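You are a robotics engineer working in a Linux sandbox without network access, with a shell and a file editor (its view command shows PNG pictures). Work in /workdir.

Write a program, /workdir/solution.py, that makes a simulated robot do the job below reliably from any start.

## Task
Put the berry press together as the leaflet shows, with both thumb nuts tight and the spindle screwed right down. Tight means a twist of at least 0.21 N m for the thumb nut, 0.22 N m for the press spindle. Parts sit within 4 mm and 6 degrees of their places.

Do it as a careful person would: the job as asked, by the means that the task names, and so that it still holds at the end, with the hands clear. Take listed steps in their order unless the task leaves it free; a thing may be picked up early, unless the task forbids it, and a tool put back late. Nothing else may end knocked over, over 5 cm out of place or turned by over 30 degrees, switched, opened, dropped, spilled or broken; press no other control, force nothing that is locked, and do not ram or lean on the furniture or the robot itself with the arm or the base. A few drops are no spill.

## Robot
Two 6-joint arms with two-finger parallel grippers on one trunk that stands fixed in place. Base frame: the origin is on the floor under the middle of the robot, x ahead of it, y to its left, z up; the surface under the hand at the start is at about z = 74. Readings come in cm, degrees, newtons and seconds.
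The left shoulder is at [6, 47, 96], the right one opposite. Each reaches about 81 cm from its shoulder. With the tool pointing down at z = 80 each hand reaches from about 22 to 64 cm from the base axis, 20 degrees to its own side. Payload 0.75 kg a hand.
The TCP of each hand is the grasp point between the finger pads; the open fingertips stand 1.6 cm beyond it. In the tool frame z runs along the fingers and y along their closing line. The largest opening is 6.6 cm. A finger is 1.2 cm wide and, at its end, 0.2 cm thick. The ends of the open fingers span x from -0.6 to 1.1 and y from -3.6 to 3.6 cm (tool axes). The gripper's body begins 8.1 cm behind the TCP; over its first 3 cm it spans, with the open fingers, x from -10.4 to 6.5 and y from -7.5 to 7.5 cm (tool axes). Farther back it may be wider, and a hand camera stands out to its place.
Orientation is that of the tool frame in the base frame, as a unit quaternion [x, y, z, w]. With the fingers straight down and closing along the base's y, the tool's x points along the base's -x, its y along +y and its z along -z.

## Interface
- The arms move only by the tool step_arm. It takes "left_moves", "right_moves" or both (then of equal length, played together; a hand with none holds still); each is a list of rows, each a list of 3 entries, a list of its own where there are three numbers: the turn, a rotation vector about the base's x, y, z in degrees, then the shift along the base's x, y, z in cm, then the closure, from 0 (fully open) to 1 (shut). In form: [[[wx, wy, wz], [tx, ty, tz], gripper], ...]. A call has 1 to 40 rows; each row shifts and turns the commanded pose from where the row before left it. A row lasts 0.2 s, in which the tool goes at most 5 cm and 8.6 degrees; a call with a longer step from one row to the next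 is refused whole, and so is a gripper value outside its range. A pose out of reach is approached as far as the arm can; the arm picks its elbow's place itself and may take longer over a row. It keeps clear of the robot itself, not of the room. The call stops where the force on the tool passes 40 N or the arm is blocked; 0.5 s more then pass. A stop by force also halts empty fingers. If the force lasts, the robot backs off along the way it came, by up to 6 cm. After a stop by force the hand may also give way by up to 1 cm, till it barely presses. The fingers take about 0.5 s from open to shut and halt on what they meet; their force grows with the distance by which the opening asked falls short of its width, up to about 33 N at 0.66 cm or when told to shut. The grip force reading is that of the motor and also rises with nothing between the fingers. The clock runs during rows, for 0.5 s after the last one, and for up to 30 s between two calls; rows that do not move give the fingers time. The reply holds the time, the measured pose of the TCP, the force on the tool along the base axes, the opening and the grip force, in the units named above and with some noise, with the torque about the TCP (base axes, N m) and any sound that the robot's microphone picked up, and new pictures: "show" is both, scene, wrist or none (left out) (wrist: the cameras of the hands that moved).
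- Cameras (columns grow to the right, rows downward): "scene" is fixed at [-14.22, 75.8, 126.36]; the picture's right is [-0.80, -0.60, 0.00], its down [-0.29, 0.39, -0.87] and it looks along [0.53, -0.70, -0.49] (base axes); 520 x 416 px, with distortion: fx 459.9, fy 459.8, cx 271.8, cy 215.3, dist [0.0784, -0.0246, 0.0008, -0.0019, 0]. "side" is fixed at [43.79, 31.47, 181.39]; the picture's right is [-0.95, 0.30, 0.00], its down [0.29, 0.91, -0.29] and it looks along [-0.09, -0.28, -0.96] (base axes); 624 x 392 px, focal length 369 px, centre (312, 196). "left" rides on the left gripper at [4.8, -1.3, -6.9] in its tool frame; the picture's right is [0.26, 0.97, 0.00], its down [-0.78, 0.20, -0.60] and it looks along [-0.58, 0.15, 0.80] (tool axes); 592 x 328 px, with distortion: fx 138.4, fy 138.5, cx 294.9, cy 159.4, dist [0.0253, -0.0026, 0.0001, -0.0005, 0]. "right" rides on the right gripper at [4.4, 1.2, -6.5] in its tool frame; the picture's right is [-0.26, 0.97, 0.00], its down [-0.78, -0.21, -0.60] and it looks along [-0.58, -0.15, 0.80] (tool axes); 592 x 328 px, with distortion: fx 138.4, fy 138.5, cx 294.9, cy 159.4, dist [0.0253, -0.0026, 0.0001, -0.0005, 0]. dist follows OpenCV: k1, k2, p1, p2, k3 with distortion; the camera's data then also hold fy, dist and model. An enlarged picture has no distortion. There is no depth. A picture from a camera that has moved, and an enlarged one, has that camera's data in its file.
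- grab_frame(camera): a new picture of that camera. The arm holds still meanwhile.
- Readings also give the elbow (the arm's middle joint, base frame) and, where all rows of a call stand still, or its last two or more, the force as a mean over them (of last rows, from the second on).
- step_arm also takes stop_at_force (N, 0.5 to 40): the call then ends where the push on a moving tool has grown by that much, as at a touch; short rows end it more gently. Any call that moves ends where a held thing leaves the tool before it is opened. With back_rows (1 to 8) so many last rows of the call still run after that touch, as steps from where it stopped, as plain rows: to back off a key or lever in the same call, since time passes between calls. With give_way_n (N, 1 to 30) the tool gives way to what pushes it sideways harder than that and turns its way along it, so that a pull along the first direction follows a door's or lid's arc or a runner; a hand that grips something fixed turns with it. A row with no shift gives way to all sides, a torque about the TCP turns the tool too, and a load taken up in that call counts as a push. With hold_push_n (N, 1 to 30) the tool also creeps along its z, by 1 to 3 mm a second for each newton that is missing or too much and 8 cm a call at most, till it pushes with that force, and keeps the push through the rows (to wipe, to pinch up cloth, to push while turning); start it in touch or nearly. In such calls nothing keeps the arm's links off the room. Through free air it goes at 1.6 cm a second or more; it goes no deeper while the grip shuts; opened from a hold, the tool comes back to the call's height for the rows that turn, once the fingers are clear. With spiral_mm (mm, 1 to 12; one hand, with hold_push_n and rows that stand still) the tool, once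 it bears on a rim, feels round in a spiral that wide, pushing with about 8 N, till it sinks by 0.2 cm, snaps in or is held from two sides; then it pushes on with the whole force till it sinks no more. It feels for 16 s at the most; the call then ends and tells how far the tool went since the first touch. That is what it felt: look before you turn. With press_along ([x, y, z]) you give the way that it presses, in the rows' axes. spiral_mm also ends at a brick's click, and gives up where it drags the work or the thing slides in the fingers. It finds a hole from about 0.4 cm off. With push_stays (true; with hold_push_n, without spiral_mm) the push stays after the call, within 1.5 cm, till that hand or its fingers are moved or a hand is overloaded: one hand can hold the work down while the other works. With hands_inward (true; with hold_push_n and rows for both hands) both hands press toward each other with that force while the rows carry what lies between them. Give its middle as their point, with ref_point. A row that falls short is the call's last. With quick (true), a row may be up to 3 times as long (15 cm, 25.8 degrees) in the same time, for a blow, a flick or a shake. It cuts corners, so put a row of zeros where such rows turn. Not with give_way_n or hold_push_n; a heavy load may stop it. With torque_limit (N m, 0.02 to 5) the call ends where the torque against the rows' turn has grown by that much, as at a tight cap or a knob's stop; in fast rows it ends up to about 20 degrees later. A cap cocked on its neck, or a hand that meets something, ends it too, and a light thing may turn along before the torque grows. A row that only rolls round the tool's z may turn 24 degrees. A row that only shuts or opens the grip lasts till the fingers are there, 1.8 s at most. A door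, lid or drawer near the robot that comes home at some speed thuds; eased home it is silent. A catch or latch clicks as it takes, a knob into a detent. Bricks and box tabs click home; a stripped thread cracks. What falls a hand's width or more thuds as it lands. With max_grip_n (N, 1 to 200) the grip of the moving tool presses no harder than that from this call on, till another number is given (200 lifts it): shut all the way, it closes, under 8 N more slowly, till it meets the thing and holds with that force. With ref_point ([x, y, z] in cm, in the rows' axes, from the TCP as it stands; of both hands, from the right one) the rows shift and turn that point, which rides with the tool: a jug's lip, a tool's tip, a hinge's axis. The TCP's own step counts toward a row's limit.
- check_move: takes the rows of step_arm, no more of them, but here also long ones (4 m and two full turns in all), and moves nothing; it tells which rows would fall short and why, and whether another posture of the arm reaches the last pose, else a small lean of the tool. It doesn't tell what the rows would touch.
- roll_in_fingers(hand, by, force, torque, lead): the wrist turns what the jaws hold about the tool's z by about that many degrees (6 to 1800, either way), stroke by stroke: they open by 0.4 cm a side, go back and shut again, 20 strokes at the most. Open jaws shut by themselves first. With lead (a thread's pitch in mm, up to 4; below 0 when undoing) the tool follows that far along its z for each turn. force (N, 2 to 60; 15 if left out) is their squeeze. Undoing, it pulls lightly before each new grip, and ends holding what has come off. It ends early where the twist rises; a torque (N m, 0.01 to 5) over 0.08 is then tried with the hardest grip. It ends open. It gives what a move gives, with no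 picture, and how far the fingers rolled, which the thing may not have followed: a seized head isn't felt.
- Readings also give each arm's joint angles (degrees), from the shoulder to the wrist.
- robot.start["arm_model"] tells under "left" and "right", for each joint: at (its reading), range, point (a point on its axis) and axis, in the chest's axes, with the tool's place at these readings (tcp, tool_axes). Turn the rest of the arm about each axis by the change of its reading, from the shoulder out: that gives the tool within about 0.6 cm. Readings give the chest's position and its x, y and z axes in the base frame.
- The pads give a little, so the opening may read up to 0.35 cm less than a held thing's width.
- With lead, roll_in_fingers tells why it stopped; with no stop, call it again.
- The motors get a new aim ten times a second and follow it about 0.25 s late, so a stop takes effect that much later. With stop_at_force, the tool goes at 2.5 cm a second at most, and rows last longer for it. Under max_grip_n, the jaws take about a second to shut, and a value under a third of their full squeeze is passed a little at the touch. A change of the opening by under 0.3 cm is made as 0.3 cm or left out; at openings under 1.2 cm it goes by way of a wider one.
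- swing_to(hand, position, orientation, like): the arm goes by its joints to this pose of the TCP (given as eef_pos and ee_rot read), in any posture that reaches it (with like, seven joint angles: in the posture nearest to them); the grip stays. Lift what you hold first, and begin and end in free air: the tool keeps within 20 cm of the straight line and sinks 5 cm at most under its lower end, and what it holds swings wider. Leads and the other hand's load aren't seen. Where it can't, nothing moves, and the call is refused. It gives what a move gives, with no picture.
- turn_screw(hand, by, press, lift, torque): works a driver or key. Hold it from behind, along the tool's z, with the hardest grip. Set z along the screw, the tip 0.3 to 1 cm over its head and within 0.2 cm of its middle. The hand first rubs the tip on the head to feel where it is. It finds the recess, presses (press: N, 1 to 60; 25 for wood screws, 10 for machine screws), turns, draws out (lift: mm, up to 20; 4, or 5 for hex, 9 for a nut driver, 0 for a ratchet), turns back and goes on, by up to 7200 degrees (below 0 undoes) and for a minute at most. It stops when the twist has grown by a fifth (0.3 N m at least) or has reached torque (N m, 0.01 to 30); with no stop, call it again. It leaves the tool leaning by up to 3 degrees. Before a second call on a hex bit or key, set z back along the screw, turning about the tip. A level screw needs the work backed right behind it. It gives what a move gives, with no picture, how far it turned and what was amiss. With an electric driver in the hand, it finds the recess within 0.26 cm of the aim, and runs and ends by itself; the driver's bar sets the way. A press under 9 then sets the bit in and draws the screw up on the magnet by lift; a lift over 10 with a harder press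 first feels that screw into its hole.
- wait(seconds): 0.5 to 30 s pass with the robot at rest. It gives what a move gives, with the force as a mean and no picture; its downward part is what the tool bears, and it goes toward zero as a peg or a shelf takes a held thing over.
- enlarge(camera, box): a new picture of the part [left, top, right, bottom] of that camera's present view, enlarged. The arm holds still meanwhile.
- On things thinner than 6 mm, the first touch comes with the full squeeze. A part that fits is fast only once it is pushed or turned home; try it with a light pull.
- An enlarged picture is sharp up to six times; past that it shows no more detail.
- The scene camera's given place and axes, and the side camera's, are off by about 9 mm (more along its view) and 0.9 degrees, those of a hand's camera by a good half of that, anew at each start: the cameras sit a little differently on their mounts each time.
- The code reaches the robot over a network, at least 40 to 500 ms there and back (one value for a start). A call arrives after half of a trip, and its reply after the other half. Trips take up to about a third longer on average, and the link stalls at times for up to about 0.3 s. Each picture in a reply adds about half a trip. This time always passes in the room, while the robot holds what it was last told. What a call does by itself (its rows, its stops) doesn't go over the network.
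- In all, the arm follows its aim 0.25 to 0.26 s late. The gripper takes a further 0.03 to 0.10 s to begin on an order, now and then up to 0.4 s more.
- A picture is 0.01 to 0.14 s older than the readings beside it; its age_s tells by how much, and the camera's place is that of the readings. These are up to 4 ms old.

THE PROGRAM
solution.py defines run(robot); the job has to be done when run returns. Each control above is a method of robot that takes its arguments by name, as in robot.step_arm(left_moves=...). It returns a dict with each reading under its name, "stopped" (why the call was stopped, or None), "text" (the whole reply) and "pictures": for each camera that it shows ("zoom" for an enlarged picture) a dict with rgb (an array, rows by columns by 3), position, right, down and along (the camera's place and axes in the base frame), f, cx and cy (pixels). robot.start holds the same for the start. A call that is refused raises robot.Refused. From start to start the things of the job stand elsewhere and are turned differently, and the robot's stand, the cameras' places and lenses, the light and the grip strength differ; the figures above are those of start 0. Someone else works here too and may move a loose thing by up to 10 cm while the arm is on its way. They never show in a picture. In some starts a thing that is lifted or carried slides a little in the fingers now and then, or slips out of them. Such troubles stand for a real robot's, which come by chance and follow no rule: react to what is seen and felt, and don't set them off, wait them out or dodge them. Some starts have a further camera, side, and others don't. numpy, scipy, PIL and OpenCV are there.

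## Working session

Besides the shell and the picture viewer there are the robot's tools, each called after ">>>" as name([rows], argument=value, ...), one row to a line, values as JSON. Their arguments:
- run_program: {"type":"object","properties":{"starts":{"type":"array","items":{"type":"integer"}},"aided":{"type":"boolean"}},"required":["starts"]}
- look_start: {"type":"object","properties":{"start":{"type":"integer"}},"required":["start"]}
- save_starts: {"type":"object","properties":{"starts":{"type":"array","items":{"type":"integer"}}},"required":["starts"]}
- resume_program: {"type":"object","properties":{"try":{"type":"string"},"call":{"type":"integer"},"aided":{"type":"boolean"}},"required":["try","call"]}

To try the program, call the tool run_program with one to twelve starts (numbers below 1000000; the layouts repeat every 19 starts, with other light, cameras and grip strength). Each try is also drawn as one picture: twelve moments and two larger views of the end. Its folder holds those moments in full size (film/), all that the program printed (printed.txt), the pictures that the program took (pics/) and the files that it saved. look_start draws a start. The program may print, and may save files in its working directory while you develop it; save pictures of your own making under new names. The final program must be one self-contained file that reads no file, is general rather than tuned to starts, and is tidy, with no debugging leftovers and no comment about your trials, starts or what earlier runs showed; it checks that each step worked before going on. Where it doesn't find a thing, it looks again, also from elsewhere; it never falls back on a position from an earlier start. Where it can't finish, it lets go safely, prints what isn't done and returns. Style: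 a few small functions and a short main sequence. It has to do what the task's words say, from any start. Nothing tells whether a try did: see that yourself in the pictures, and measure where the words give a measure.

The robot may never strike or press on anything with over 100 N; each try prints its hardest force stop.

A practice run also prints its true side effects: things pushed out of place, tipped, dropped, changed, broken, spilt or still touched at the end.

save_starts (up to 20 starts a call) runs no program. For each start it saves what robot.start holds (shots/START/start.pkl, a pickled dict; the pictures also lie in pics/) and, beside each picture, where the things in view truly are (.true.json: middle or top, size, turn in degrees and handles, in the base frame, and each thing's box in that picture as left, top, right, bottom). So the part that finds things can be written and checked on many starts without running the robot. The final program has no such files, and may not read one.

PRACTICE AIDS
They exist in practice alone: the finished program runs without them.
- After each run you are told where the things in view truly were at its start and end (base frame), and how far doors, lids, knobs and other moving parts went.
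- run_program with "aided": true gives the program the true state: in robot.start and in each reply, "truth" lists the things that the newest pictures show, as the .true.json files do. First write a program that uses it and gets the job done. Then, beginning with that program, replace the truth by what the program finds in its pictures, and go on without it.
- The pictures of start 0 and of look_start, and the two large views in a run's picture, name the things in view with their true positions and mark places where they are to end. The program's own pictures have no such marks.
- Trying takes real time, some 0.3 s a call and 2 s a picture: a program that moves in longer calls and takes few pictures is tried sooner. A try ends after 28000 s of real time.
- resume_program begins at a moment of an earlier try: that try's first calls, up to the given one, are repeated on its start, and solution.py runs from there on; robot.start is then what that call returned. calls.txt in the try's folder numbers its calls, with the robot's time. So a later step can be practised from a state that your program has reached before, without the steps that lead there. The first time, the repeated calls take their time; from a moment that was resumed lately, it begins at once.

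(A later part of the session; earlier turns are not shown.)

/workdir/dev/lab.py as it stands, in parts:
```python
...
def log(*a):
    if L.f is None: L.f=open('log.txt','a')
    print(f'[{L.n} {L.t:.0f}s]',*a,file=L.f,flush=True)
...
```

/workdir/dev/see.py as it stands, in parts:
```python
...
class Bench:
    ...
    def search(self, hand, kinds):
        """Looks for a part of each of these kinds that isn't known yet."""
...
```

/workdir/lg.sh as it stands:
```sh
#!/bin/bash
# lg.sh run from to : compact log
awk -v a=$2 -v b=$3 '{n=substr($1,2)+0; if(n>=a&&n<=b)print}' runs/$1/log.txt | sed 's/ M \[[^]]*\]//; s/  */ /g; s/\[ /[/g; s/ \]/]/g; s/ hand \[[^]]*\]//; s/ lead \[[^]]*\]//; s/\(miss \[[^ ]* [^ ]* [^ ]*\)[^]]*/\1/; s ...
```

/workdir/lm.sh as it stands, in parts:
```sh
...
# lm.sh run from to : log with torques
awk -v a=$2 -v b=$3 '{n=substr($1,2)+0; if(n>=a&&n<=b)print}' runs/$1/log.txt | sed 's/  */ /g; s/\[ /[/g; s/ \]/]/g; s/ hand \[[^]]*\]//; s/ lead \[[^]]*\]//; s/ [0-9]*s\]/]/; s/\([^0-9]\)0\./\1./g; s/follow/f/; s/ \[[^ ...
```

>>> run_program(starts=[1,3,2,14,4,9], aided=true)

```text
start 1: the program ran to its end; ended at 1082 s after 766 calls; force stops 0; side effects: none; picture: runs/030_start1/film.png
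truly, at the start (base frame, cm): oak stave middle [37.5, 19.0, 79.3], turned -90.0 degrees; oak stave middle [37.5, 24.5, 79.3], turned -90.0 degrees; oak stave middle [37.5, 30.0, 79.3], turned -90.0 degrees; oak stave middle [37.5, 35.5, 79.3], turned -90.0 degrees; oak stave middle [44.5, 19.0, 79.3], turned -90.0 degrees; oak stave middle [44.5, 24.5, 79.3], turned -90.0 degrees; oak stave middle [44.5, 30.0, 79.3], turned -90.0 degrees; oak stave middle [44.5, 35.5, 79.3], turned -90.0 degrees; basket hoop middle [40.5, -18.5, 76.0], turned -90.0 degrees; press ram middle [37.2, -30.8, 79.9], turned 46.0 degrees; press beam middle [30.2, 4.3, 76.2], turned -93.0 degrees; hollow post middle [52.5, 22.0, 80.7], turned -90.0 degrees; hollow post middle [52.5, 30.0, 80.7], turned -90.0 degrees; thumb nut middle [25.0, -12.4, 75.3], turned 88.0 degrees; thumb nut middle [24.6, -30.8, 75.0], turned -88.0 degrees; press spindle middle [46.2, -29.6, 76.3], turned 161.0 degrees
truly, at the end (base frame, cm): oak stave middle [33.8, 5.2, 81.3], turned -179.0 degrees; oak stave middle [42.8, 5.4, 81.3], turned -179.0 degrees; oak stave middle [35.1, 2.1, 81.3], turned -134.0 degrees; oak stave middle [35.0, 8.4, 81.3], turned 136.0 degrees; oak stave middle [38.1, 9.8, 81.3], turned 92.0 degrees; oak stave middle [41.3, 8.6, 81.3], turned -133.0 degrees; oak stave middle [38.4, 0.8, 81.3], turned -89.0 degrees; oak stave middle [41.5, 2.2, 81.3], turned -44.0 degrees; basket hoop middle [38.3, 5.2, 84.4], turned 92.0 degrees; press ram middle [38.2, 5.3, 81.9], turned 17.0 degrees; press beam middle [38.3, 5.3, 89.2], turned -89.0 degrees; hollow post middle [38.4, -3.3, 82.7], turned -141.0 degrees; hollow post middle [38.1, 13.9, 82.7], turned -141.0 degrees; thumb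 nut middle [24.9, -12.4, 75.2], turned 85.0 degrees; thumb nut middle [24.6, -30.8, 75.0], turned -87.0 degrees; press spindle middle [46.1, -29.5, 76.3], turned 161.0 degrees
Trying again: the beam does not go down
left: until

start 3: the program ran to its end; ended at 1909 s after 1077 calls; force stops 0; side effects: press beam is still touched; picture: runs/030_start3/film.png
truly, at the start (base frame, cm): oak stave middle [32.5, 9.0, 79.3], turned -90.0 degrees; oak stave middle [32.5, 14.5, 79.3], turned -90.0 degrees; oak stave middle [32.5, 20.0, 79.3], turned -90.0 degrees; oak stave middle [32.5, 25.5, 79.3], turned -90.0 degrees; oak stave middle [39.5, 9.0, 79.3], turned -90.0 degrees; oak stave middle [39.5, 14.5, 79.3], turned -90.0 degrees; oak stave middle [39.5, 20.0, 79.3], turned -90.0 degrees; oak stave middle [39.5, 25.5, 79.3], turned -90.0 degrees; basket hoop middle [35.5, -28.5, 76.0], turned -90.0 degrees; press ram middle [32.4, -40.2, 79.9], turned 7.0 degrees; press beam middle [22.7, 10.2, 76.2], turned 81.0 degrees; hollow post middle [47.5, 12.0, 80.7], turned -90.0 degrees; hollow post middle [47.5, 20.0, 80.7], turned -90.0 degrees; thumb nut middle [23.6, -21.7, 76.0], turned 96.0 degrees; thumb nut middle [22.3, -40.4, 76.0], turned -139.0 degrees; press spindle middle [50.2, -36.7, 76.3], turned -113.0 degrees
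truly, at the end (base frame, cm): oak stave middle [39.4, -10.3, 81.3], turned 61.0 degrees; oak stave middle [45.5, -8.6, 81.3], turned 151.0 degrees; oak stave middle [37.7, -4.2, 81.3], turned 151.0 degrees; oak stave middle [43.8, -2.5, 81.3], turned 61.0 degrees; oak stave middle [37.3, -7.7, 81.3], turned -164.0 degrees; oak stave middle [42.8, -10.8, 81.3], turned 106.0 degrees; oak stave middle [45.9, -5.2, 81.3], turned -164.0 degrees; oak stave middle [40.4, -2.1, 81.3], turned 106.0 degrees; basket hoop middle [41.5, -6.5, 84.4], turned -119.0 degrees; press ram middle [41.7, -6.4, 81.9], turned 8.0 degrees; press beam middle [37.7, -46.6, 110.3], turned 2.0 degrees; hollow post middle [45.8, 1.0, 82.7], turned -180.0 degrees; hollow post middle [37.4, -13.9, 82.7], turned -112.0 degrees; thumb nut middle [23.9, -21.8, 76.0], turned 96.0 degrees; thumb nut middle [22.5, -40.5, 76.0], turned -139.0 degrees; press spindle middle [50.4, -36.9, 76.3], turned -114.0 degrees
Trying again: the beam lies otherwise than planned
Trying again: the beam does not go down
Trying again: stopped in row 15 (right hand): the arm was blocked; the commanded pose is now the measured one
Trying again: the beam is not where it was
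Trying again: the beam does not go down
Trying again: stopped in row 8 (right hand): the arm was blocked; the commanded pose is now the measured one
Trying again: the beam lies otherwise than planned
Trying again: the beam does not go down
left: beam

start 2: the program ran to its end; ended at 1715 s after 1051 calls; force stops 8, the hardest at 49 N; side effects: none; picture: runs/030_start2/film.png
truly, at the start (base frame, cm): oak stave middle [42.5, 9.0, 79.3], turned -90.0 degrees; oak stave middle [42.5, 14.5, 79.3], turned -90.0 degrees; oak stave middle [42.5, 20.0, 79.3], turned -90.0 degrees; oak stave middle [42.5, 25.5, 79.3], turned -90.0 degrees; oak stave middle [49.5, 9.0, 79.3], turned -90.0 degrees; oak stave middle [49.5, 14.5, 79.3], turned -90.0 degrees; oak stave middle [49.5, 20.0, 79.3], turned -90.0 degrees; oak stave middle [49.5, 25.5, 79.3], turned -90.0 degrees; basket hoop middle [45.5, -28.5, 76.0], turned -90.0 degrees; press ram middle [40.8, -49.0, 79.5], turned -100.0 degrees; press beam middle [33.1, 11.7, 76.2], turned -81.0 degrees; hollow post middle [57.5, 12.0, 80.7], turned -90.0 degrees; hollow post middle [57.5, 20.0, 80.7], turned -90.0 degrees; thumb nut middle [29.9, -26.4, 75.1], turned -56.0 degrees; thumb nut middle [38.1, -39.9, 76.0], turned 164.0 degrees; press spindle middle [57.2, -38.2, 76.3], turned 89.0 degrees
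truly, at the end (base frame, cm): oak stave middle [48.5, -5.3, 81.3], turned -153.0 degrees; oak stave middle [48.8, -8.7, 81.3], turned 162.0 degrees; oak stave middle [42.5, -3.3, 81.3], turned 117.0 degrees; oak stave middle [40.6, -9.4, 81.3], turned 27.0 degrees; oak stave middle [40.3, -5.9, 81.3], turned 162.0 degrees; oak stave middle [45.9, -3.1, 81.3], turned 72.0 degrees; oak stave middle [46.6, -11.3, 81.3], turned 117.0 degrees; oak stave middle [43.2, -11.6, 81.3], turned 72.0 degrees; basket hoop middle [44.6, -7.3, 84.4], turned 72.0 degrees; press ram middle [44.6, -7.4, 81.9], turned 17.0 degrees; press beam middle [33.5, 11.2, 76.2], turned -80.0 degrees; hollow post middle [47.2, 0.8, 82.7], turned -130.0 degrees; hollow post middle [41.9, -15.5, 82.7], turned -100.0 degrees; thumb nut middle [30.0, -26.3, 75.0], turned -56.0 degrees; thumb nut middle [38.2, -39.8, 76.0], turned 164.0 degrees; press spindle middle [57.2, -38.1, 76.3], turned 89.0 degrees
Trying again: stopped in row 6 (right hand): the force on the tool passed its limit at 40 N (the readings are from after the stop); the commanded pose is now the measured one
Trying again: stopped in row 12 (right hand): the force on the tool passed its limit at 43 N (the readings are from after the stop); the commanded pose is now the measured one
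Trying again: stopped in row 5 (right hand): the force on the tool passed its limit at 40 N (the readings are from after the stop); the commanded pose is now the measured one
Trying again: stopped in row 5 (right hand): the force on the tool passed its limit at 40 N (the readings are from after the stop); the commanded pose is now the measured one
Trying again: stopped in row 4 (right hand): the force on the tool passed its limit at 40 N (the readings are from after the stop); the commanded pose is now the measured one
Trying again: stopped in row 4 (right hand): the force on the tool passed its limit at 49 N (the readings are from after the stop); the commanded pose is now the measured one
Trying again: the beam lies otherwise than planned
Trying again: stopped in row 4 (right hand): the force on the tool passed its limit at 40 N (the readings are from after the stop); the commanded pose is now the measured one
Trying again: stopped in row 5 (right hand): the force on the tool passed its limit at 40 N (the readings are from after the stop); the commanded pose is now the measured one
Trying again: the beam lies otherwise than planned
left: beam

start 14: the program ran to its end; ended at 1716 s after 1083 calls; force stops 1, the hardest at 40 N; side effects: press ram on the floor; picture: runs/030_start14/film.png
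truly, at the start (base frame, cm): oak stave middle [47.5, 19.0, 79.3], turned -90.0 degrees; oak stave middle [47.5, 24.5, 79.3], turned -90.0 degrees; oak stave middle [47.5, 30.0, 79.3], turned -90.0 degrees; oak stave middle [47.5, 35.5, 79.3], turned -90.0 degrees; oak stave middle [54.5, 19.0, 79.3], turned -90.0 degrees; oak stave middle [54.5, 24.5, 79.3], turned -90.0 degrees; oak stave middle [54.5, 30.0, 79.3], turned -90.0 degrees; oak stave middle [54.5, 35.5, 79.3], turned -90.0 degrees; basket hoop middle [50.5, -18.5, 76.0], turned -90.0 degrees; press ram middle [48.1, -33.8, 79.9], turned 150.0 degrees; press beam middle [36.7, 15.2, 76.2], turned -84.0 degrees; hollow post middle [62.5, 22.0, 80.7], turned -90.0 degrees; hollow post middle [62.5, 30.0, 80.7], turned -90.0 degrees; thumb nut middle [34.7, -19.8, 75.0], turned -93.0 degrees; thumb nut middle [36.6, -30.5, 76.0], turned -132.0 degrees; press spindle middle [65.7, -27.4, 76.6], turned 122.0 degrees
truly, at the end (base frame, cm): oak stave middle [36.6, 10.6, 81.3], turned -14.0 degrees; oak stave middle [37.1, 7.2, 81.3], turned -149.0 degrees; oak stave middle [38.7, 13.3, 81.3], turned -59.0 degrees; oak stave middle [39.9, 5.2, 81.3], turned 76.0 degrees; oak stave middle [43.3, 5.6, 81.3], turned -59.0 degrees; oak stave middle [44.9, 11.9, 81.3], turned -149.0 degrees; oak stave middle [42.0, 13.9, 81.3], turned -104.0 degrees; oak stave middle [45.3, 8.4, 81.3], turned 166.0 degrees; basket hoop middle [41.1, 9.4, 84.4], turned -104.0 degrees; press ram middle [23.5, -23.0, 2.4], turned 82.0 degrees; press beam middle [49.0, 50.3, 75.0], turned 30.0 degrees; hollow post middle [62.5, 22.0, 80.7], turned -90.0 degrees; hollow post middle [62.5, 30.0, 80.7], turned -90.0 degrees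; thumb nut middle [34.2, -19.3, 74.8], turned -101.0 degrees; thumb nut middle [36.6, -30.4, 76.0], turned -132.0 degrees; press spindle middle [65.9, -27.3, 76.4], turned 122.0 degrees
Trying again: the hoop slipped out of the fingers
Trying again: stopped in row 5 (left hand): the force on the tool passed its limit at 40 N (the readings are from after the stop); the commanded pose is now the measured one
Trying again: the ram lies otherwise than planned
Trying again: the ram lies otherwise than planned
Trying again: the ram slipped out of the fingers
Trying again: the ram does not go down
Trying again: no ram is to be seen
Trying again: no ram is to be seen
Trying again: no ram is to be seen
Trying again: no ram is to be seen
left: ram

start 4: the program ran to its end; ended at 1160 s after 934 calls; force stops 0; side effects: none; picture: runs/030_start4/film.png
truly, at the start (base frame, cm): oak stave middle [32.5, 19.0, 79.3], turned -90.0 degrees; oak stave middle [32.5, 24.5, 79.3], turned -90.0 degrees; oak stave middle [32.5, 30.0, 79.3], turned -90.0 degrees; oak stave middle [32.5, 35.5, 79.3], turned -90.0 degrees; oak stave middle [39.5, 19.0, 79.3], turned -90.0 degrees; oak stave middle [39.5, 24.5, 79.3], turned -90.0 degrees; oak stave middle [39.5, 30.0, 79.3], turned -90.0 degrees; oak stave middle [39.5, 35.5, 79.3], turned -90.0 degrees; basket hoop middle [35.5, -18.5, 76.0], turned -90.0 degrees; press ram middle [34.0, -32.8, 79.9], turned -143.0 degrees; press beam middle [22.6, 25.9, 76.2], turned 100.0 degrees; hollow post middle [47.5, 22.0, 80.7], turned -90.0 degrees; hollow post middle [47.5, 30.0, 80.7], turned -90.0 degrees; thumb nut middle [19.7, -15.2, 75.3], turned -91.0 degrees; thumb nut middle [21.1, -30.3, 76.0],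 turned -13.0 degrees; press spindle middle [45.0, -31.0, 78.9], turned -90.0 degrees
truly, at the end (base frame, cm): oak stave middle [33.7, 1.8, 81.3], turned -135.0 degrees; oak stave middle [41.3, 5.0, 81.3], turned -179.0 degrees; oak stave middle [32.3, 5.0, 81.3], turned -180.0 degrees; oak stave middle [39.9, 1.8, 81.3], turned -44.0 degrees; oak stave middle [33.6, 8.2, 81.3], turned 135.0 degrees; oak stave middle [40.0, 8.2, 81.3], turned -134.0 degrees; oak stave middle [36.8, 9.5, 81.3], turned 90.0 degrees; oak stave middle [36.8, 0.5, 81.3], turned -89.0 degrees; basket hoop middle [36.8, 5.0, 84.4], turned -89.0 degrees; press ram middle [36.8, 5.0, 81.9], turned -38.0 degrees; press beam middle [36.8, 5.0, 89.2], turned 90.0 degrees; hollow post middle [36.8, -3.6, 82.7], turned -172.0 degrees; hollow post middle [36.8, 13.6, 82.7], turned -142.0 degrees; thumb nut middle [19.7, -15.2, 75.3], turned -91.0 degrees; thumb nut middle [21.1, -30.3, 76.0], turned -13.0 degrees; press spindle middle [45.0, -31.0, 78.9], turned -90.0 degrees
Trying again: the beam does not go down
Trying again: the beam does not go down
Trying again: the beam does not go down
left: until

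start 9: the program ran to its end; ended at 1309 s after 736 calls; force stops 0; side effects: none; picture: runs/030_start9/film.png
truly, at the start (base frame, cm): oak stave middle [37.5, 4.0, 79.3], turned -90.0 degrees; oak stave middle [37.5, 9.5, 79.3], turned -90.0 degrees; oak stave middle [37.5, 15.0, 79.3], turned -90.0 degrees; oak stave middle [37.5, 20.5, 79.3], turned -90.0 degrees; oak stave middle [44.5, 4.0, 79.3], turned -90.0 degrees; oak stave middle [44.5, 9.5, 79.3], turned -90.0 degrees; oak stave middle [44.5, 15.0, 79.3], turned -90.0 degrees; oak stave middle [44.5, 20.5, 79.3], turned -90.0 degrees; basket hoop middle [40.5, -33.5, 76.0], turned -90.0 degrees; press ram middle [53.4, -50.8, 79.9], turned 125.0 degrees; press beam middle [38.5, 28.3, 75.0], turned 4.0 degrees; hollow post middle [52.5, 7.0, 80.7], turned -90.0 degrees; hollow post middle [52.5, 15.0, 80.7], turned -90.0 degrees; thumb nut middle [25.0, -29.1, 75.3], turned 92.0 degrees; thumb nut middle [29.5, -43.0, 76.0], turned -90.0 degrees; press spindle middle [47.7, -43.7, 76.3], turned 150.0 degrees
truly, at the end (base frame, cm): oak stave middle [45.0, -17.4, 81.3], turned 90.0 degrees; oak stave middle [45.1, -8.5, 81.3], turned -90.0 degrees; oak stave middle [40.6, -12.9, 81.3], turned 180.0 degrees; oak stave middle [41.9, -16.2, 81.3], turned 45.0 degrees; oak stave middle [48.3, -9.8, 81.3], turned 44.0 degrees; oak stave middle [48.3, -16.1, 81.3], turned 135.0 degrees; oak stave middle [49.6, -13.0, 81.3], turned 0.0 degrees; oak stave middle [41.9, -9.8, 81.3], turned -45.0 degrees; basket hoop middle [45.1, -13.0, 84.4], turned -91.0 degrees; press ram middle [45.2, -12.9, 81.9], turned 154.0 degrees; press beam middle [45.1, -12.9, 89.2], turned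 -90.0 degrees; hollow post middle [45.0, -4.4, 82.7], turned -148.0 degrees; hollow post middle [45.1, -21.5, 82.7], turned -81.0 degrees; thumb nut middle [25.0, -29.1, 75.2], turned 95.0 degrees; thumb nut middle [29.5, -43.0, 76.0], turned -90.0 degrees; press spindle middle [47.6, -43.7, 76.3], turned 150.0 degrees
left: until
```

```bash
cd /workdir; for s in 1 3 2 14 4 9; do echo "== $s"; grep -E 'DONE|FAILED|MISHAP|SOUND|FORGET' runs/030_start$s/log.txt | sed 's/mishaps /m/; s/ cpu.*//; s/DONE //; s/fill //; s/; the commanded.*//; s/(the readings.*//; s/stopped in row//' | cut -c1-70 | tr '\n' '|'; echo; done; grep -h DONE runs/030_start3/log.txt | tail -1
```

```text
== 1
[73 99s] make_room  m0|[96 133s] slide_base  m0|[119 166s] slide_base  m0|[155 222s] stave m0|[189 270s] stave m0|[223 317s] stave m0|[260 370s] stave m0|[291 413s] stave m0|[326 467s] stave m0|[361 521s] stave m0|[430 615s] stave m0|[467 674s] hoop m0|[500 725s] ram m0|[541 791s] post m0|[588 859s] post m0|[680 972s] MISHAP the beam does not go down|[765 1075s] beam m1|
== 3
[38 64s] make_room  m0|[38 64s] slide_base  m0|[38 64s] slide_base  m0|[73 133s] stave m0|[149 272s] stave m0|[185 342s] stave m0|[248 460s] stave m0|[283 524s] stave m0|[347 639s] stave m0|[410 758s] stave m0|[474 877s] stave m0|[508 936s] hoop m0|[544 1000s] ram m0|[608 1111s] post m0|[678 1244s] post m0|[683 1259s] MISHAP the beam lies otherwise than planned|[818 1489s] MISHAP the beam does not go down|[821 1496s] MISHAP  15 (right hand): the arm was blocked|[828 1507s] FORGET beam [-10.23  14.76  14.86] true-est [ -2.87   1.34|[828 1507s] MISHAP the beam is not where it was|[942 1698s] MISHAP the beam does not go down|[945 1705s] MISHAP  8 (right hand): the arm was blocked|[952 1712s] MISHAP the beam lies otherwise than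 planned|[1076 1904s] MISHAP the beam does not go down|[1076 1904s] FAILED beam m8|
== 2
[50 78s] make_room  m0|[50 78s] slide_base  m0|[73 117s] slide_base  m0|[176 259s] stave m0|[244 377s] stave m0|[309 487s] stave m0|[374 596s] stave m0|[375 602s] MISHAP  6 (right hand): the force on the tool passed its li|[444 712s] stave m1|[481 780s] stave m0|[547 895s] stave m0|[639 1038s] stave m0|[650 1063s] MISHAP  12 (right hand): the force on the tool passed its |[765 1251s] hoop m1|[800 1316s] ram m0|[848 1397s] post m0|[915 1511s] post m0|[927 1533s] MISHAP  5 (right hand): the force on the tool passed its l|[975 1600s] MISHAP  5 (right hand): the force on the tool passed its l|[1011 1654s] MISHAP  4 (right hand): the force on the tool passed its |[1018 1666s] MISHAP  4 (right hand): the force on the tool passed its |[1025 1673s] MISHAP the beam lies otherwise than planned|[1036 1692s] MISHAP  4 (right hand): the force on the tool passed its |[1043 1704s] MISHAP  5 (right hand): the force on the tool passed its |[1050 1710s] MISHAP the beam lies otherwise than planned|[1050 1710s] FAILED beam m8|
== 14
[70 105s] make_room  m0|[159 240s] slide_base  m0|[200 304s] slide_base  m0|[234 354s] stave m0|[268 411s] stave m0|[299 458s] stave m0|[334 514s] stave m0|[367 568s] stave m0|[401 620s] stave m0|[433 668s] stave m0|[513 799s] stave m0|[554 866s] MISHAP the hoop slipped out of the fingers|[554 866s] FORGET hoop [-10.  -18.    0.8] true-est [ 0.  -0.3 -0. ] t|[729 1112s] MISHAP  5 (left hand): the force on the tool passed its li|[784 1184s] hoop m2|[790 1203s] MISHAP the ram lies otherwise than planned|[794 1207s] MISHAP the ram lies otherwise than planned|[805 1229s] MISHAP the ram slipped out of the fingers|[805 1229s] FORGET ram [ -9.81 -27.47  12.4 ] true-est [-0.49 -0.83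 -7|[885 1352s] MISHAP the ram does not go down|[959 1488s] SOUND heard: thud|[963 1490s] FORGET ram [-10.26 -28.38   4.72] true-est [-21.24   3.38 |[1010 1566s] MISHAP no ram is to be seen|[1034 1615s] MISHAP no ram is to be seen|[1058 1664s] MISHAP no ram is to be seen|[1082 1710s] MISHAP no ram is to be seen|[1082 1710s] FAILED ram m8|
== 4
[57 83s] make_room  m0|[57 83s] slide_base  m0|[80 117s] slide_base  m0|[115 166s] stave m0|[147 208s] stave m0|[180 249s] stave m0|[214 294s] stave m0|[249 341s] stave m0|[283 388s] stave m0|[316 434s] stave m0|[349 477s] stave m0|[421 566s] hoop m0|[454 613s] ram m0|[504 684s] post m0|[545 740s] post m0|[633 836s] MISHAP the beam does not go down|[751 960s] MISHAP the beam does not go down|[854 1069s] MISHAP the beam does not go down|[933 1153s] beam m3|
== 9
[38 63s] make_room  m0|[38 63s] slide_base  m0|[38 63s] slide_base  m0|[83 141s] stave m0|[152 269s] stave m0|[199 342s] stave m0|[234 408s] stave m0|[269 475s] stave m0|[338 601s] stave m0|[410 724s] stave m0|[477 845s] stave m0|[510 901s] hoop m0|[546 965s] ram m0|[593 1050s] post m0|[662 1175s] post m0|[735 1301s] beam m0|
[678 1244s] DONE fill post mishaps 0 cpu 183
```

```bash
cd /workdir; for s in 1 3 2 14 4 9; do ls -l --time-style=full-iso runs/030_start$s/st | sed -n '2p;$p' | awk '{print $7}' | cut -c1-8 | tr '\n' ' '; ls -l --time-style=full-iso runs/030_start$s/film.png | awk '{print $7}'| cut -c1-8 ; ls runs/030_start$s/pics | grep -c png; done; du -sh runs; df -h . | tail -1; ./lg.sh 030_start1 588 765 | cut -c1-175
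```

```text
23:16:35 23:56:39 00:00:00
337
23:17:00 00:32:21 00:00:00
482
23:16:57 00:16:11 00:00:00
472
23:16:39 00:10:10 00:00:00
495
23:16:37 00:03:00 00:00:00
417
23:16:39 23:56:41 00:00:00
330
5.1G	runs
/dev/vda        252G  6.6G   75G   9% /
[588] look l b.62 q.93 post [.05 .07 .04 .12 .02 .] at [-6.96 11.88 7.56] lean .1 true-est [.06 .02 -.06] tilt 0 yaw -141.0 base [-6.81 3.23 1.23]
[588] DONE fill post mishaps 0 cpu 149
[588] CHECKPOINT
[588] PLAN beam [-13.89 23.84 .99] left 3.2 tilt 0>0 to [-6.83 3.24 13.03] [-53. 51. 49. 2. 81. 41.]
[589] f 9 miss [-.39 .09 .08] F [1.7 -1. 4.]
[592] look l b.60 q.91 beam [.02 . -.01 -.06 .01 .03] at [-13.87 23.84 .99] lean .5 true-est [.07 .06 .01] tilt 0 yaw -90.0 base [-6.81 3.24 1.22]
[593] f 2 miss [.14 -.11 .22] F [-5.3 4. 2.8]
[595] f 5 miss [.2 .01 .3] F [1.8 -1.5 3.8]
[596] send [-13.67 23.57 2.07] F [-5.1 4.6 2.3] 4.01
[596] f 1 miss [.19 .03 .09] F [-5.1 4.6 2.3]
[598] f 3 miss [-.02 . -.22] F [.2 -.3 -11.4] foot [-13.82 23.85 1.76]
[599] f 17 miss [.06 -.19 -1.1] F [-10.2 14. -6.7] foot [-6.77 3.1 19.33]
[602] look l b.65 q.93 beam [.02 -.15 .09 -.07 .21 .16] at [-6.75 2.93 20.43] lean 1.1 true-est [.05 .07 -.13] tilt 1 yaw -89.0 base [-6.79 3.25 1.21]
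[603] f 2 miss [-.17 -.09 .36] F [13. -17.6 -1.5] foot [-6.97 3.14 17.88]
[606] look l b.65 q.93 beam [-.02 .01 .04 -.2 -.03 -.01] at [-6.99 3.17 18.92] lean .9 true-est [.09 .13 -.12] tilt 1 yaw -89.0 base [-6.8 3.25 1.19]
[607] f 3 miss [.13 -.12 .58] F [.4 -1.2 .6] foot [-6.67 3.09 17.45]
[608] f 2 miss [.17 -.03 .39] F [-8.4 10.6 -5.9] foot [-6.63 3.2 17.27]
[609] send [-6.68 3.04 19.42] F [-5.1 6.3 -4.2] 3.16
[609] f 1 miss [.14 .05 .4] F [-5.1 6.3 -4.2] foot [-6.67 3.29 17.28]
[610] send [-6.74 3.08 19.32] F [-10.3 13.7 -6.5] 3.16
[610] f 1 miss [.08 .09 .31] F [-10.3 13.7 -6.5] foot [-6.74 3.34 17.19]
[611] f 3 miss [.09 .11 .49] F [6.3 -7.9 9.2] foot [-6.72 3.36 16.52]
[612] f 2 miss [-.06 -. .29] F [-.7 1.3 -.3] foot [-6.86 3.25 15.95]
[613] f 2 miss [-.06 . .53] F [1.1 -1.9 .8] foot [-6.87 3.25 15.64]
[614] f 2 miss [-.06 . .57] F [1.8 -2.3 .5] foot [-6.87 3.24 15.36]
[617] look l b.68 q.91 beam [-.05 .04 -.08 .52 .35 -.] at [-6.91 3.28 16.27] lean .1 true-est [.11 .12 -.07] tilt 0 yaw -89.0 base [-6.8 3.23 1.21]
[618] f 2 miss [.05 -.11 .26] F [1.8 -2.2 -9.6] foot [-6.86 3.16 16.33]
[619] f 2 miss [-.06 -.04 .16] F [.9 -2.4 -1.5] foot [-6.86 3.23 15.63]
[620] f 2 miss [-.08 -.03 .48] F [1.2 -2.5 .8] foot [-6.88 3.24 15.26]
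[621] f 2 miss [-.04 -.05 .68] F [5. -7.2 8.7] foot [-6.83 3.22 15.1]
[624] look l b.68 q.91 beam [-.07 .05 -.01 .38 .2 .03] at [-6.9 3.27 16.09] lean .3 true-est [.1 .13 -.09] tilt 1 yaw -89.0 base [-6.8 3.23 1.21]
[625] f 2 miss [-.03 -.03 .23] F [2.4 -3.6 -9.3] foot [-6.91 3.23 16.12]
[626] f 2 miss [-.02 .1 .33] F [-8.4 10.2 -4.8] foot [-6.79 3.21 15.6]
[627] f 2 miss [-.03 .12 .42] F [3. -4.5 2.] foot [-6.8 3.24 15.17]
[628] f 2 miss [-.02 .11 .78] F [-8. 9.4 -.7] foot [-6.78 3.23 15.1]
[631] look l b.67 q.91 beam [-.02 .04 -.01 .45 .11 .04] at [-6.81 3.27 16.09] lean .2 true-est [.11 .13 -.09] tilt 1 yaw -89.0 base [-6.79 3.24 1.21]
[632] f 2 miss [-.09 -.03 .36] F [1.3 -2.7 -9.3] foot [-6.88 3.23 16.25]
[633] f 2 miss [-.06 -.01 .63] F [-5.6 6. -1.8] foot [-6.74 3.13 16.03]
[636] look l b.66 q.91 beam [. .02 -.02 -.12 .07 .04] at [-6.74 3.17 17.01] lean .9 true-est [.04 .13 -.11] tilt 1 yaw -89.0 base [-6.8 3.23 1.18]
[637] f 4 miss [.15 -.08 .22] F [2.7 -4. -8.4] foot [-6.58 3.07 17.78]
[638] send [-6.67 3.15 20.08] F [-8. 10.2 -6.8] 3.16
[638] f 1 miss [.16 .14 .39] F [-8. 10.2 -6.8] foot [-6.64 3.36 17.92]
[639] send [-6.75 3.08 20.09] F [-6.7 8.3 -4.2] 3.16
[639] f 1 miss [.08 .07 .4] F [-6.7 8.3 -4.2] foot [-6.72 3.29 17.93]
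[642] look l b.67 q.93 beam [-.04 .03 -. -.09 .06 .02] at [-6.77 3.33 18.92] lean .6 true-est [.07 .07 -.12] tilt 1 yaw -89.0 base [-6.8 3.23 1.2]
[643] f 3 miss [.06 .08 .2] F [.2 .1 -.4] foot [-6.88 3.37 17.07]
[644] send [-6.86 3.04 19.46] F [-9.8 12.9 -6.9] 3.16
[644] f 1 miss [.1 -.03 .43] F [-9.8 12.9 -6.9] foot [-6.84 3.25 17.3]
[645] send [-6.9 3.08 19.15] F [2.5 -2.8 -.] 3.16
[645] f 1 miss [.06 .01 .12] F [2.5 -2.8 -.] foot [-6.88 3.3 16.99]
[646] f 3 miss [.04 .02 .5] F [1. -.2 .2] foot [-6.9 3.3 16.52]
[647] f 2 miss [.04 -.05 .52] F [2.3 -3. 1.] foot [-6.9 3.23 16.19]
[648] f 2 miss [.03 -.05 .34] F [4.4 -4.9 .8] foot [-6.9 3.23 15.68]
[649] f 2 miss [.01 -.03 .36] F [6. -7.1 1.4] foot [-6.91 3.24 15.19]
[650] f 2 miss [.04 -.12 .68] F [-1.8 3.1 -.1] foot [-6.89 3.14 15.02]
[653] look l b.67 q.91 beam [-.03 .08 . .31 .09 -.03] at [-6.93 3.23 16.02] lean .6 true-est [.03 .07 -.12] tilt 1 yaw -89.0 base [-6.8 3.25 1.23]
[654] f 2 miss [-.01 -.15 .24] F [2.1 -1.9 -9.4] foot [-6.92 3.06 16.07]
[655] f 2 miss [-.02 -.04 .48] F [1.4 -1.8 .1] foot [-6.9 3.29 15.69]
[656] f 2 miss [-.04 -.07 .57] F [3.8 -3.9 1.3] foot [-6.92 3.25 15.41]
[659] look l b.67 q.91 beam [-.02 .02 -.02 -.15 .03 -.05] at [-6.95 3.28 16.39] lean .9 true-est [.05 .12 -.09] tilt 1 yaw -89.0 base [-6.8 3.24 1.23]
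[660] f 2 miss [.08 -.11 .4] F [1.6 -1.4 -9.1] foot [-6.85 3.15 16.59]
[661] f 2 miss [-. -.01 .58] F [-9. 12.2 -5.6] foot [-6.92 3.24 16.33]
[664] look l b.66 q.90 beam [-.02 .02 .02 -.19 .02 -.05] at [-6.94 3.27 17.35] lean .7 true-est [.04 .13 -.05] tilt 1 yaw -89.0 base [-6.8 3.24 1.2]
[665] f 3 miss [.06 -.17 .12] F [1.8 -2.1 -9.5] foot [-6.86 3.08 17.64]
[666] send [-6.89 2.93 19.97] F [-9.3 11.9 -6.1] 3.16
[666] f 1 miss [-.06 -.1 .29] F [-9.3 11.9 -6.1] foot [-6.87 3.12 17.81]
[669] look l b.67 q.93 beam [-.01 .03 . -.16 .15 -.05] at [-6.89 3.16 18.82] lean .6 true-est [.09 .14 -.12] tilt 1 yaw -89.0 base [-6.8 3.25 1.21]
[670] f 2 miss [-.04 -.14 .31] F [1.5 -2.1 .7] foot [-6.86 3.11 17.18]
[671] send [-6.86 2.97 19.29] F [-1. 1. -1.2] 3.16
[671] f 1 miss [-.02 -.08 .26] F [-1. 1. -1.2] foot [-6.84 3.17 17.13]
[672] send [-6.86 2.98 19.26] F [-2.2 2.8 -1.8] 3.16
[672] f 1 miss [-.02 -.07 .23] F [-2.2 2.8 -1.8] foot [-6.84 3.18 17.1]
[673] send [-6.83 3.01 19.24] F [-3.4 3.6 -3.] 3.16
[673] f 1 miss [.01 -.04 .21] F [-3.4 3.6 -3.] foot [-6.81 3.21 17.08]
[674] f 3 miss [.04 -.05 .33] F [-1.6 1.3 -1.8] foot [-6.77 3.21 16.36]
[675] f 2 miss [-.08 -.03 .42] F [3.1 -5. .8] foot [-6.88 3.23 15.93]
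[676] f 2 miss [-.07 -.02 .57] F [1.2 -2.2 1.] foot [-6.87 3.23 15.65]
[679] look l b.66 q.91 beam [-.05 .05 -.05 .11 .01 .11] at [-6.94 3.28 16.6] lean .6 true-est [.04 .12 -.1] tilt 1 yaw -89.0 base [-6.8 3.24 1.21]
[680] f 4 miss [.13 -.16 .44] F [.3 -1. -8.9] foot [-6.78 3.12 17.9]
[680] MISHAP the beam does not go down
[681] send [-6.74 2.82 20.98] F [-.9 1.6 -8.6] 3.16
[681] f 1 miss [.09 -.09 .35] F [-.9 1.6 -8.6] foot [-6.68 3.02 18.82]
[682] f 17 miss [-.11 .18 1.49] F [1. -1.4 1.1] foot [-13.98 23.97 5.48]
[685] look l b.64 q.85 beam [-.04 .22 -.1 -.04 .08 .05] at [-14.03 24.21 6.38] lean 1.1 true-est [.03 -.01 .02] tilt 1 yaw -90.0 base [-6.81 3.24 1.16]
[686] f 3 miss [.21 -.24 .21] F [-4.8 4.7 -.] foot [-13.67 23.57 1.3]
[687] send [-13.8 23.47 3.34] F [1.6 -1. -1.1] 3.16
[687] f 1 miss [.09 -.14 .14] F [1.6 -1. -1.1] foot [-13.79 23.68 1.23]
[690] look l b.52 q.93 beam [-.09 .05 -.01 -.02 -.16 .03] at [-13.88 23.73 2.22] lean .3 true-est [.08 .07 -.02] tilt 0 yaw -90.0 base [-6.81 3.23 1.15]
[691] f 2 miss [.17 -.36 .2] F [-5.8 4.3 -.6] foot [-13.7 23.47 .64]
[692] send [-13.85 23.61 2.63] F [1.8 -2.3 -2.7] 3.16
[692] f 1 miss [.04 -.03 .07] F [1.8 -2.3 -2.7] foot [-13.86 23.79 .51]
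[693] f 3 miss [.2 -.02 .45] F [.8 -.9 8.2] foot [-13.68 23.8 .04]
[694] f 2 miss [.21 -.02 .59] F [-5.8 6.2 12.9] foot [-13.67 23.8 .03]
[697] look l b.52 q.93 beam [-.07 .03 -.02 .48 .13 -.] at [-13.73 23.82 1.01] lean .1 true-est [.03 .08 -.01] tilt 0 yaw -90.0 base [-6.82 3.21 1.12]
[699] f 4 miss [.23 -.28 .32] F [-.4 .3 -6.6]
[703] look l b.59 q.94 beam [.17 -.01 .01 -.03 -.24 .06] at [-13.72 23.83 1.01] lean .3 true-est [.02 .07 -.01] tilt 0 yaw -90.0 base [-6.81 3.25 1.08]
[703] PLAN beam [-13.72 23.83 1.01] left 3.2 tilt 0>0 to [-6.83 3.25 13.03] [-53. 51. 49. 2. 81. 41.]
[704] f 3 miss [.3 -.13 .33] F [-.7 1.1 -6.2]
[707] look l b.62 q.94 beam [. .01 -.01 -. .04 -.] at [-13.72 23.84 1.] lean .3 true-est [.02 .06 .] tilt 0 yaw -90.0 base [-6.81 3.26 1.11]
[708] f 2 miss [-.14 .2 .02] F [1.8 -1. 4.2]
[710] f 4 miss [-.3 .06 .02] F [-1.1 1.1 3.5]
[711] send [-13.64 23.62 2.04] F [-4.1 2.5 2.2] 3.94
[711] f 1 miss [.07 .08 .04] F [-4.1 2.5 2.2]
[713] f 3 miss [.04 -.05 -.29] F [.1 .1 -10.8] foot [-13.6 23.79 1.71]
[714] f 17 miss [.31 -.1 -1.02] F [-9.6 13.2 -6.3] foot [-6.53 3.2 19.41]
[717] look l b.66 q.93 beam [-.02 -.06 -.02 -.03 .23 .34] at [-6.54 3.12 20.39] lean .9 true-est [.04 .08 -.09] tilt 1 yaw -88.0 base [-6.8 3.27 1.2]
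[718] f 2 miss [-.17 -.16 .29] F [13.6 -17.6 -1.6] foot [-6.97 3.11 17.82]
[719] send [-6.92 3.07 19.4] F [5.8 -8.3 .] 3.2
[719] f 1 miss [-.08 -.04 -.15] F [5.8 -8.3 .] foot [-6.89 3.22 17.38]
[722] look l b.67 q.93 beam [-. .03 .01 -.05 .13 .01] at [-6.9 3.26 18.39] lean .3 true-est [.1 .14 -.09] tilt 1 yaw -89.0 base [-6.8 3.26 1.21]
[723] f 2 miss [.02 -.1 .29] F [-2.8 3.1 -2.5] foot [-6.8 3.15 17.16]
[724] send [-6.82 3.01 19.16] F [-.7 .9 -2.1] 3.2
[724] f 1 miss [.02 -.09 .26] F [-.7 .9 -2.1] foot [-6.8 3.16 17.13]
[725] send [-6.83 3.05 19.12] F [.5 -.6 -.9] 3.2
[725] f 1 miss [.01 -.05 .23] F [.5 -.6 -.9] foot [-6.81 3.2 17.1]
[726] send [-6.81 3.12 19.21] F [-10.1 13. -6.6] 3.2
[726] f 1 miss [.03 .02 .31] F [-10.1 13. -6.6] foot [-6.79 3.28 17.19]
[727] f 3 miss [.03 -.02 .34] F [.9 -2. .2] foot [-6.78 3.23 16.37]
[728] f 2 miss [-.01 . .26] F [2.5 -4.5 .5] foot [-6.82 3.25 15.78]
[729] f 2 miss [-.06 -. .4] F [1.7 -2.7 1.] foot [-6.87 3.24 15.33]
[730] f 2 miss [-.04 -.01 .62] F [1.5 -2.6 5.5] foot [-6.84 3.24 15.1]
[733] look l b.69 q.91 beam [-.08 .05 -.01 .36 .2 -.07] at [-6.92 3.28 16.09] lean .2 true-est [.12 .12 -.09] tilt 1 yaw -89.0 base [-6.8 3.25 1.23]
[734] f 2 miss [.07 -.15 .15] F [1.7 -2.4 -9.6] foot [-6.84 3.12 16.04]
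[735] f 2 miss [.03 -.04 .3] F [1.1 -2.1 .7] foot [-6.78 3.16 15.49]
[736] f 2 miss [.04 .03 .44] F [6.3 -9.2 8.4] foot [-6.78 3.23 15.08]
[737] f 2 miss [.06 -.11 .8] F [.7 -1.3 .7] foot [-6.75 3.08 15.03]
[740] look l b.64 q.92 beam [-.02 .08 -.07 .73 .12 -.11] at [-6.77 3.16 15.97] lean .8 true-est [.07 .14 -.07] tilt 1 yaw -89.0 base [-6.8 3.25 1.22]
[741] f 2 miss [. -.04 .07] F [1.2 -2.3 -9.6] foot [-6.75 3.11 15.83]
[742] f 2 miss [-.03 -.09 .23] F [1.9 -3.4 1.] foot [-6.81 3.23 15.21]
[743] f 2 miss [-.01 -.1 .71] F [4.4 -6.5 10.6] foot [-6.79 3.22 15.07]
[746] look l b.66 q.91 beam [-.05 .05 .02 .66 .11 -.05] at [-6.84 3.27 16.09] lean .4 true-est [.04 .13 -.09] tilt 1 yaw -89.0 base [-6.79 3.25 1.22]
[747] f 2 miss [.04 -.12 .36] F [1.2 -2.1 -9.4] foot [-6.79 3.15 16.25]
[748] f 2 miss [.01 .04 .27] F [-3.7 4.1 -2.5] foot [-6.79 3.25 15.67]
[749] f 2 miss [-. .04 .5] F [1.5 -3. .9] foot [-6.8 3.26 15.32]
[750] f 2 miss [.02 .01 .41] F [.8 -1.5 .5] foot [-6.78 3.23 14.88]
[751] f 2 miss [.01 .02 .52] F [.9 -1.4 .9] foot [-6.79 3.23 14.55]
[752] f 2 miss [-.03 .02 .47] F [1.6 -2.8 .9] foot [-6.83 3.22 14.17]
[753] f 2 miss [-.07 . .51] F [1.7 -3.7 1.] foot [-6.87 3.21 13.83]
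[754] f 2 miss [. -.01 .51] F [2.2 -3.6 .4] foot [-6.78 3.2 13.49]
[755] f 2 miss [-.01 -.05 .46] F [-6.3 7.7 -3.1] foot [-6.81 3.16 13.19]
[756] f 2 miss [-. -.04 .54] F [-.5 -.2 .1] foot [-6.79 3.17 13.13]
[759] look l b.65 q.84 beam [-.03 .06 -.04 .42 .2 .11] at [-6.83 3.23 14.09] lean .3 true-est [.03 .07 -.09] tilt 1 yaw -89.0 base [-6.79 3.26 1.26]
[761] f 4 miss [.12 -.01 .92] F [.8 -1.4 -5.1]
[765] look l b.63 q.85 beam [. -.03 .04 -.08 .44 .1] at [-6.8 3.24 14.07] lean .4 true-est [.1 .06 -.07] tilt 0 yaw -89.0 base [-6.79 3.26 1.22]
[765] DONE fill beam mishaps 1 cpu 184
[765] CHECKPOINT
```

```bash
cd /workdir; cat > bm.sh <<'E'
#!/bin/bash
# base movements in a run
python - $1 <<'P'
import re,sys,numpy as np
last=None;plan=''
for l in open(f'/workdir/runs/{sys.argv[1]}/log.txt'):
    if 'PLAN' in l or 'STROKE' in l: plan=re.sub(r'\s+',' ',l)[:130]
    m=re.search(r'^\[(\d+).* look .*base \[([^\]]*)\]$',l.strip())
    if m:
        b=np.array(m[2].split(),float)
        if last is not None and (np.abs(b-last)*[1,1,.2]).max()>.4 and 'PLAN base' not in plan: print(m[1],last,'->',b,plan)
        last=b
P
E
chmod +x bm.sh; for s in 3 2 14 4 9; do echo == $s; ./bm.sh 030_start$s; done
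```

```text
== 3
709 [ 0.13 -0.06 -0.06] -> [ 0.3   0.09 -2.1 ] [683 1259s] PLAN beam [-16.03 15.77 1.51] right 3.2 tilt 10>7 to [ 0.08 -0.02 13. ] [ 48. 44. 63. 4. 68. -42.] 
718 [ 0.3   0.09 -2.1 ] -> [ 0.52  0.31 -4.84] [683 1259s] PLAN beam [-16.03 15.77 1.51] right 3.2 tilt 10>7 to [ 0.08 -0.02 13. ] [ 48. 44. 63. 4. 68. -42.] 
726 [ 0.52  0.31 -4.84] -> [ 0.7   0.62 -8.39] [683 1259s] PLAN beam [-16.03 15.77 1.51] right 3.2 tilt 10>7 to [ 0.08 -0.02 13. ] [ 48. 44. 63. 4. 68. -42.] 
735 [ 0.7   0.62 -8.39] -> [  0.82   0.93 -11.37] [683 1259s] PLAN beam [-16.03 15.77 1.51] right 3.2 tilt 10>7 to [ 0.08 -0.02 13. ] [ 48. 44. 63. 4. 68. -42.] 
769 [  1.02   1.11 -13.68] -> [  1.21   1.26 -15.95] [683 1259s] PLAN beam [-16.03 15.77 1.51] right 3.2 tilt 10>7 to [ 0.08 -0.02 13. ] [ 48. 44. 63. 4. 68. -42.] 
777 [  1.21   1.26 -15.95] -> [  1.56   1.55 -20.34] [683 1259s] PLAN beam [-16.03 15.77 1.51] right 3.2 tilt 10>7 to [ 0.08 -0.02 13. ] [ 48. 44. 63. 4. 68. -42.] 
791 [  1.64   1.57 -20.87] -> [  1.82   1.74 -23.27] [683 1259s] PLAN beam [-16.03 15.77 1.51] right 3.2 tilt 10>7 to [ 0.08 -0.02 13. ] [ 48. 44. 63. 4. 68. -42.] 
817 [  2.02   1.89 -25.44] -> [  2.27   2.   -27.96] [683 1259s] PLAN beam [-16.03 15.77 1.51] right 3.2 tilt 10>7 to [ 0.08 -0.02 13. ] [ 48. 44. 63. 4. 68. -42.] 
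== 2
244 [-3.46 -3.52  0.73] -> [-3.73 -3.05 -3.65] [208 317s] PLAN stave [-22.01 9.7 3.07] right 0.76 tilt 1>0 to [-3.56 1. 2. ] [44. 63. 35. 2. 81. 46.] 
380 [-3.75 -3.02 -3.91] -> [-4.27 -5.76 -4.04] [375 602s] PLAN stave [-7.51 22.48 4.11] left 1.4 tilt 7>8 to [-22. 10. -1.2] [-61. 56. 60. -7. 71. -31.] 
673 [-4.06 -5.37 -3.38] -> [-3.91 -5.44 -8.96] [639 1038s] PLAN hoop [ -4.48 -21.05 0.82] right 1.36 tilt 0>0 to [-4.33 -5.55 8.4 ] [45. 42. 75. 2. 63. 52.] 
687 [-3.92 -5.45 -9.02] -> [ -5.49   0.64 -17.94] [673 1106s] PLAN hoop [ -4.44 -20.81 0.83] right 1.36 tilt 0>0 to [-3.93 -5.44 8.4 ] [ 45. 42. 73. 2. 64. -123.] 
919 [ -5.49   0.65 -17.82] -> [ -6.02   1.09 -20.29] [915 1511s] PLAN beam [-16.92 19.84 0.99] right 3.2 tilt 30>30 to [-5.51 0.66 13.01] [ 39. 37. 77. 25. 41. -44.] 
932 [ -6.02   1.09 -20.29] -> [ -5.5    0.66 -17.78] [915 1511s] PLAN beam [-16.92 19.84 0.99] right 3.2 tilt 30>30 to [-5.51 0.66 13.01] [ 39. 37. 77. 25. 41. -44.] 
1000 [ -5.46   0.67 -17.72] -> [ -6.03   1.09 -20.39] [964 1582s] PLAN beam [-16.84 20.01 0.96] right 3.2 tilt 30>30 to [-5.43 0.42 13.01] [ 39. 37. 77. 25. 41. -44.] 
1016 [ -6.04   1.08 -20.44] -> [ -5.5    0.61 -17.88] [1000 1635s] PLAN beam [-16.58 20.08 0.96] right 3.2 tilt 22>22 to [-6.05 1.1 13.01] [ 42. 40. 70. 15. 50. -31.] 
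1029 [ -5.5    0.63 -17.82] -> [ -5.89   1.05 -19.48] [1025 1673s] PLAN beam [-16.62 19.45 0.98] right 3.2 tilt 22>22 to [-5.51 0.64 13.01] [ 41. 41. 69. 16. 51. -35.] 
1041 [ -5.89   1.05 -19.48] -> [ -5.5    0.6  -17.76] [1025 1673s] PLAN beam [-16.62 19.45 0.98] right 3.2 tilt 22>22 to [-5.51 0.64 13.01] [ 41. 41. 69. 16. 51. -35.] 
== 14
268 [-12.84   4.27   3.2 ] -> [-13.03   3.71   7.16] [234 354s] PLAN stave [-7.51 33.49 4.09] left 1.4 tilt 38>38 to [-12.59 -0.23 1.97] [-64. 56. 61. 46. 55. 92.] 
347 [-13.03   3.75   7.19] -> [-14.1    7.45 -14.3 ] [334 514s] PLAN stave [-0.54 33.53 4.1 ] left 1.4 tilt 7>7 to [-8.57 4.31 2.01] [-44. 61. 43. -3. 71. 43.] 
== 4
== 9
```

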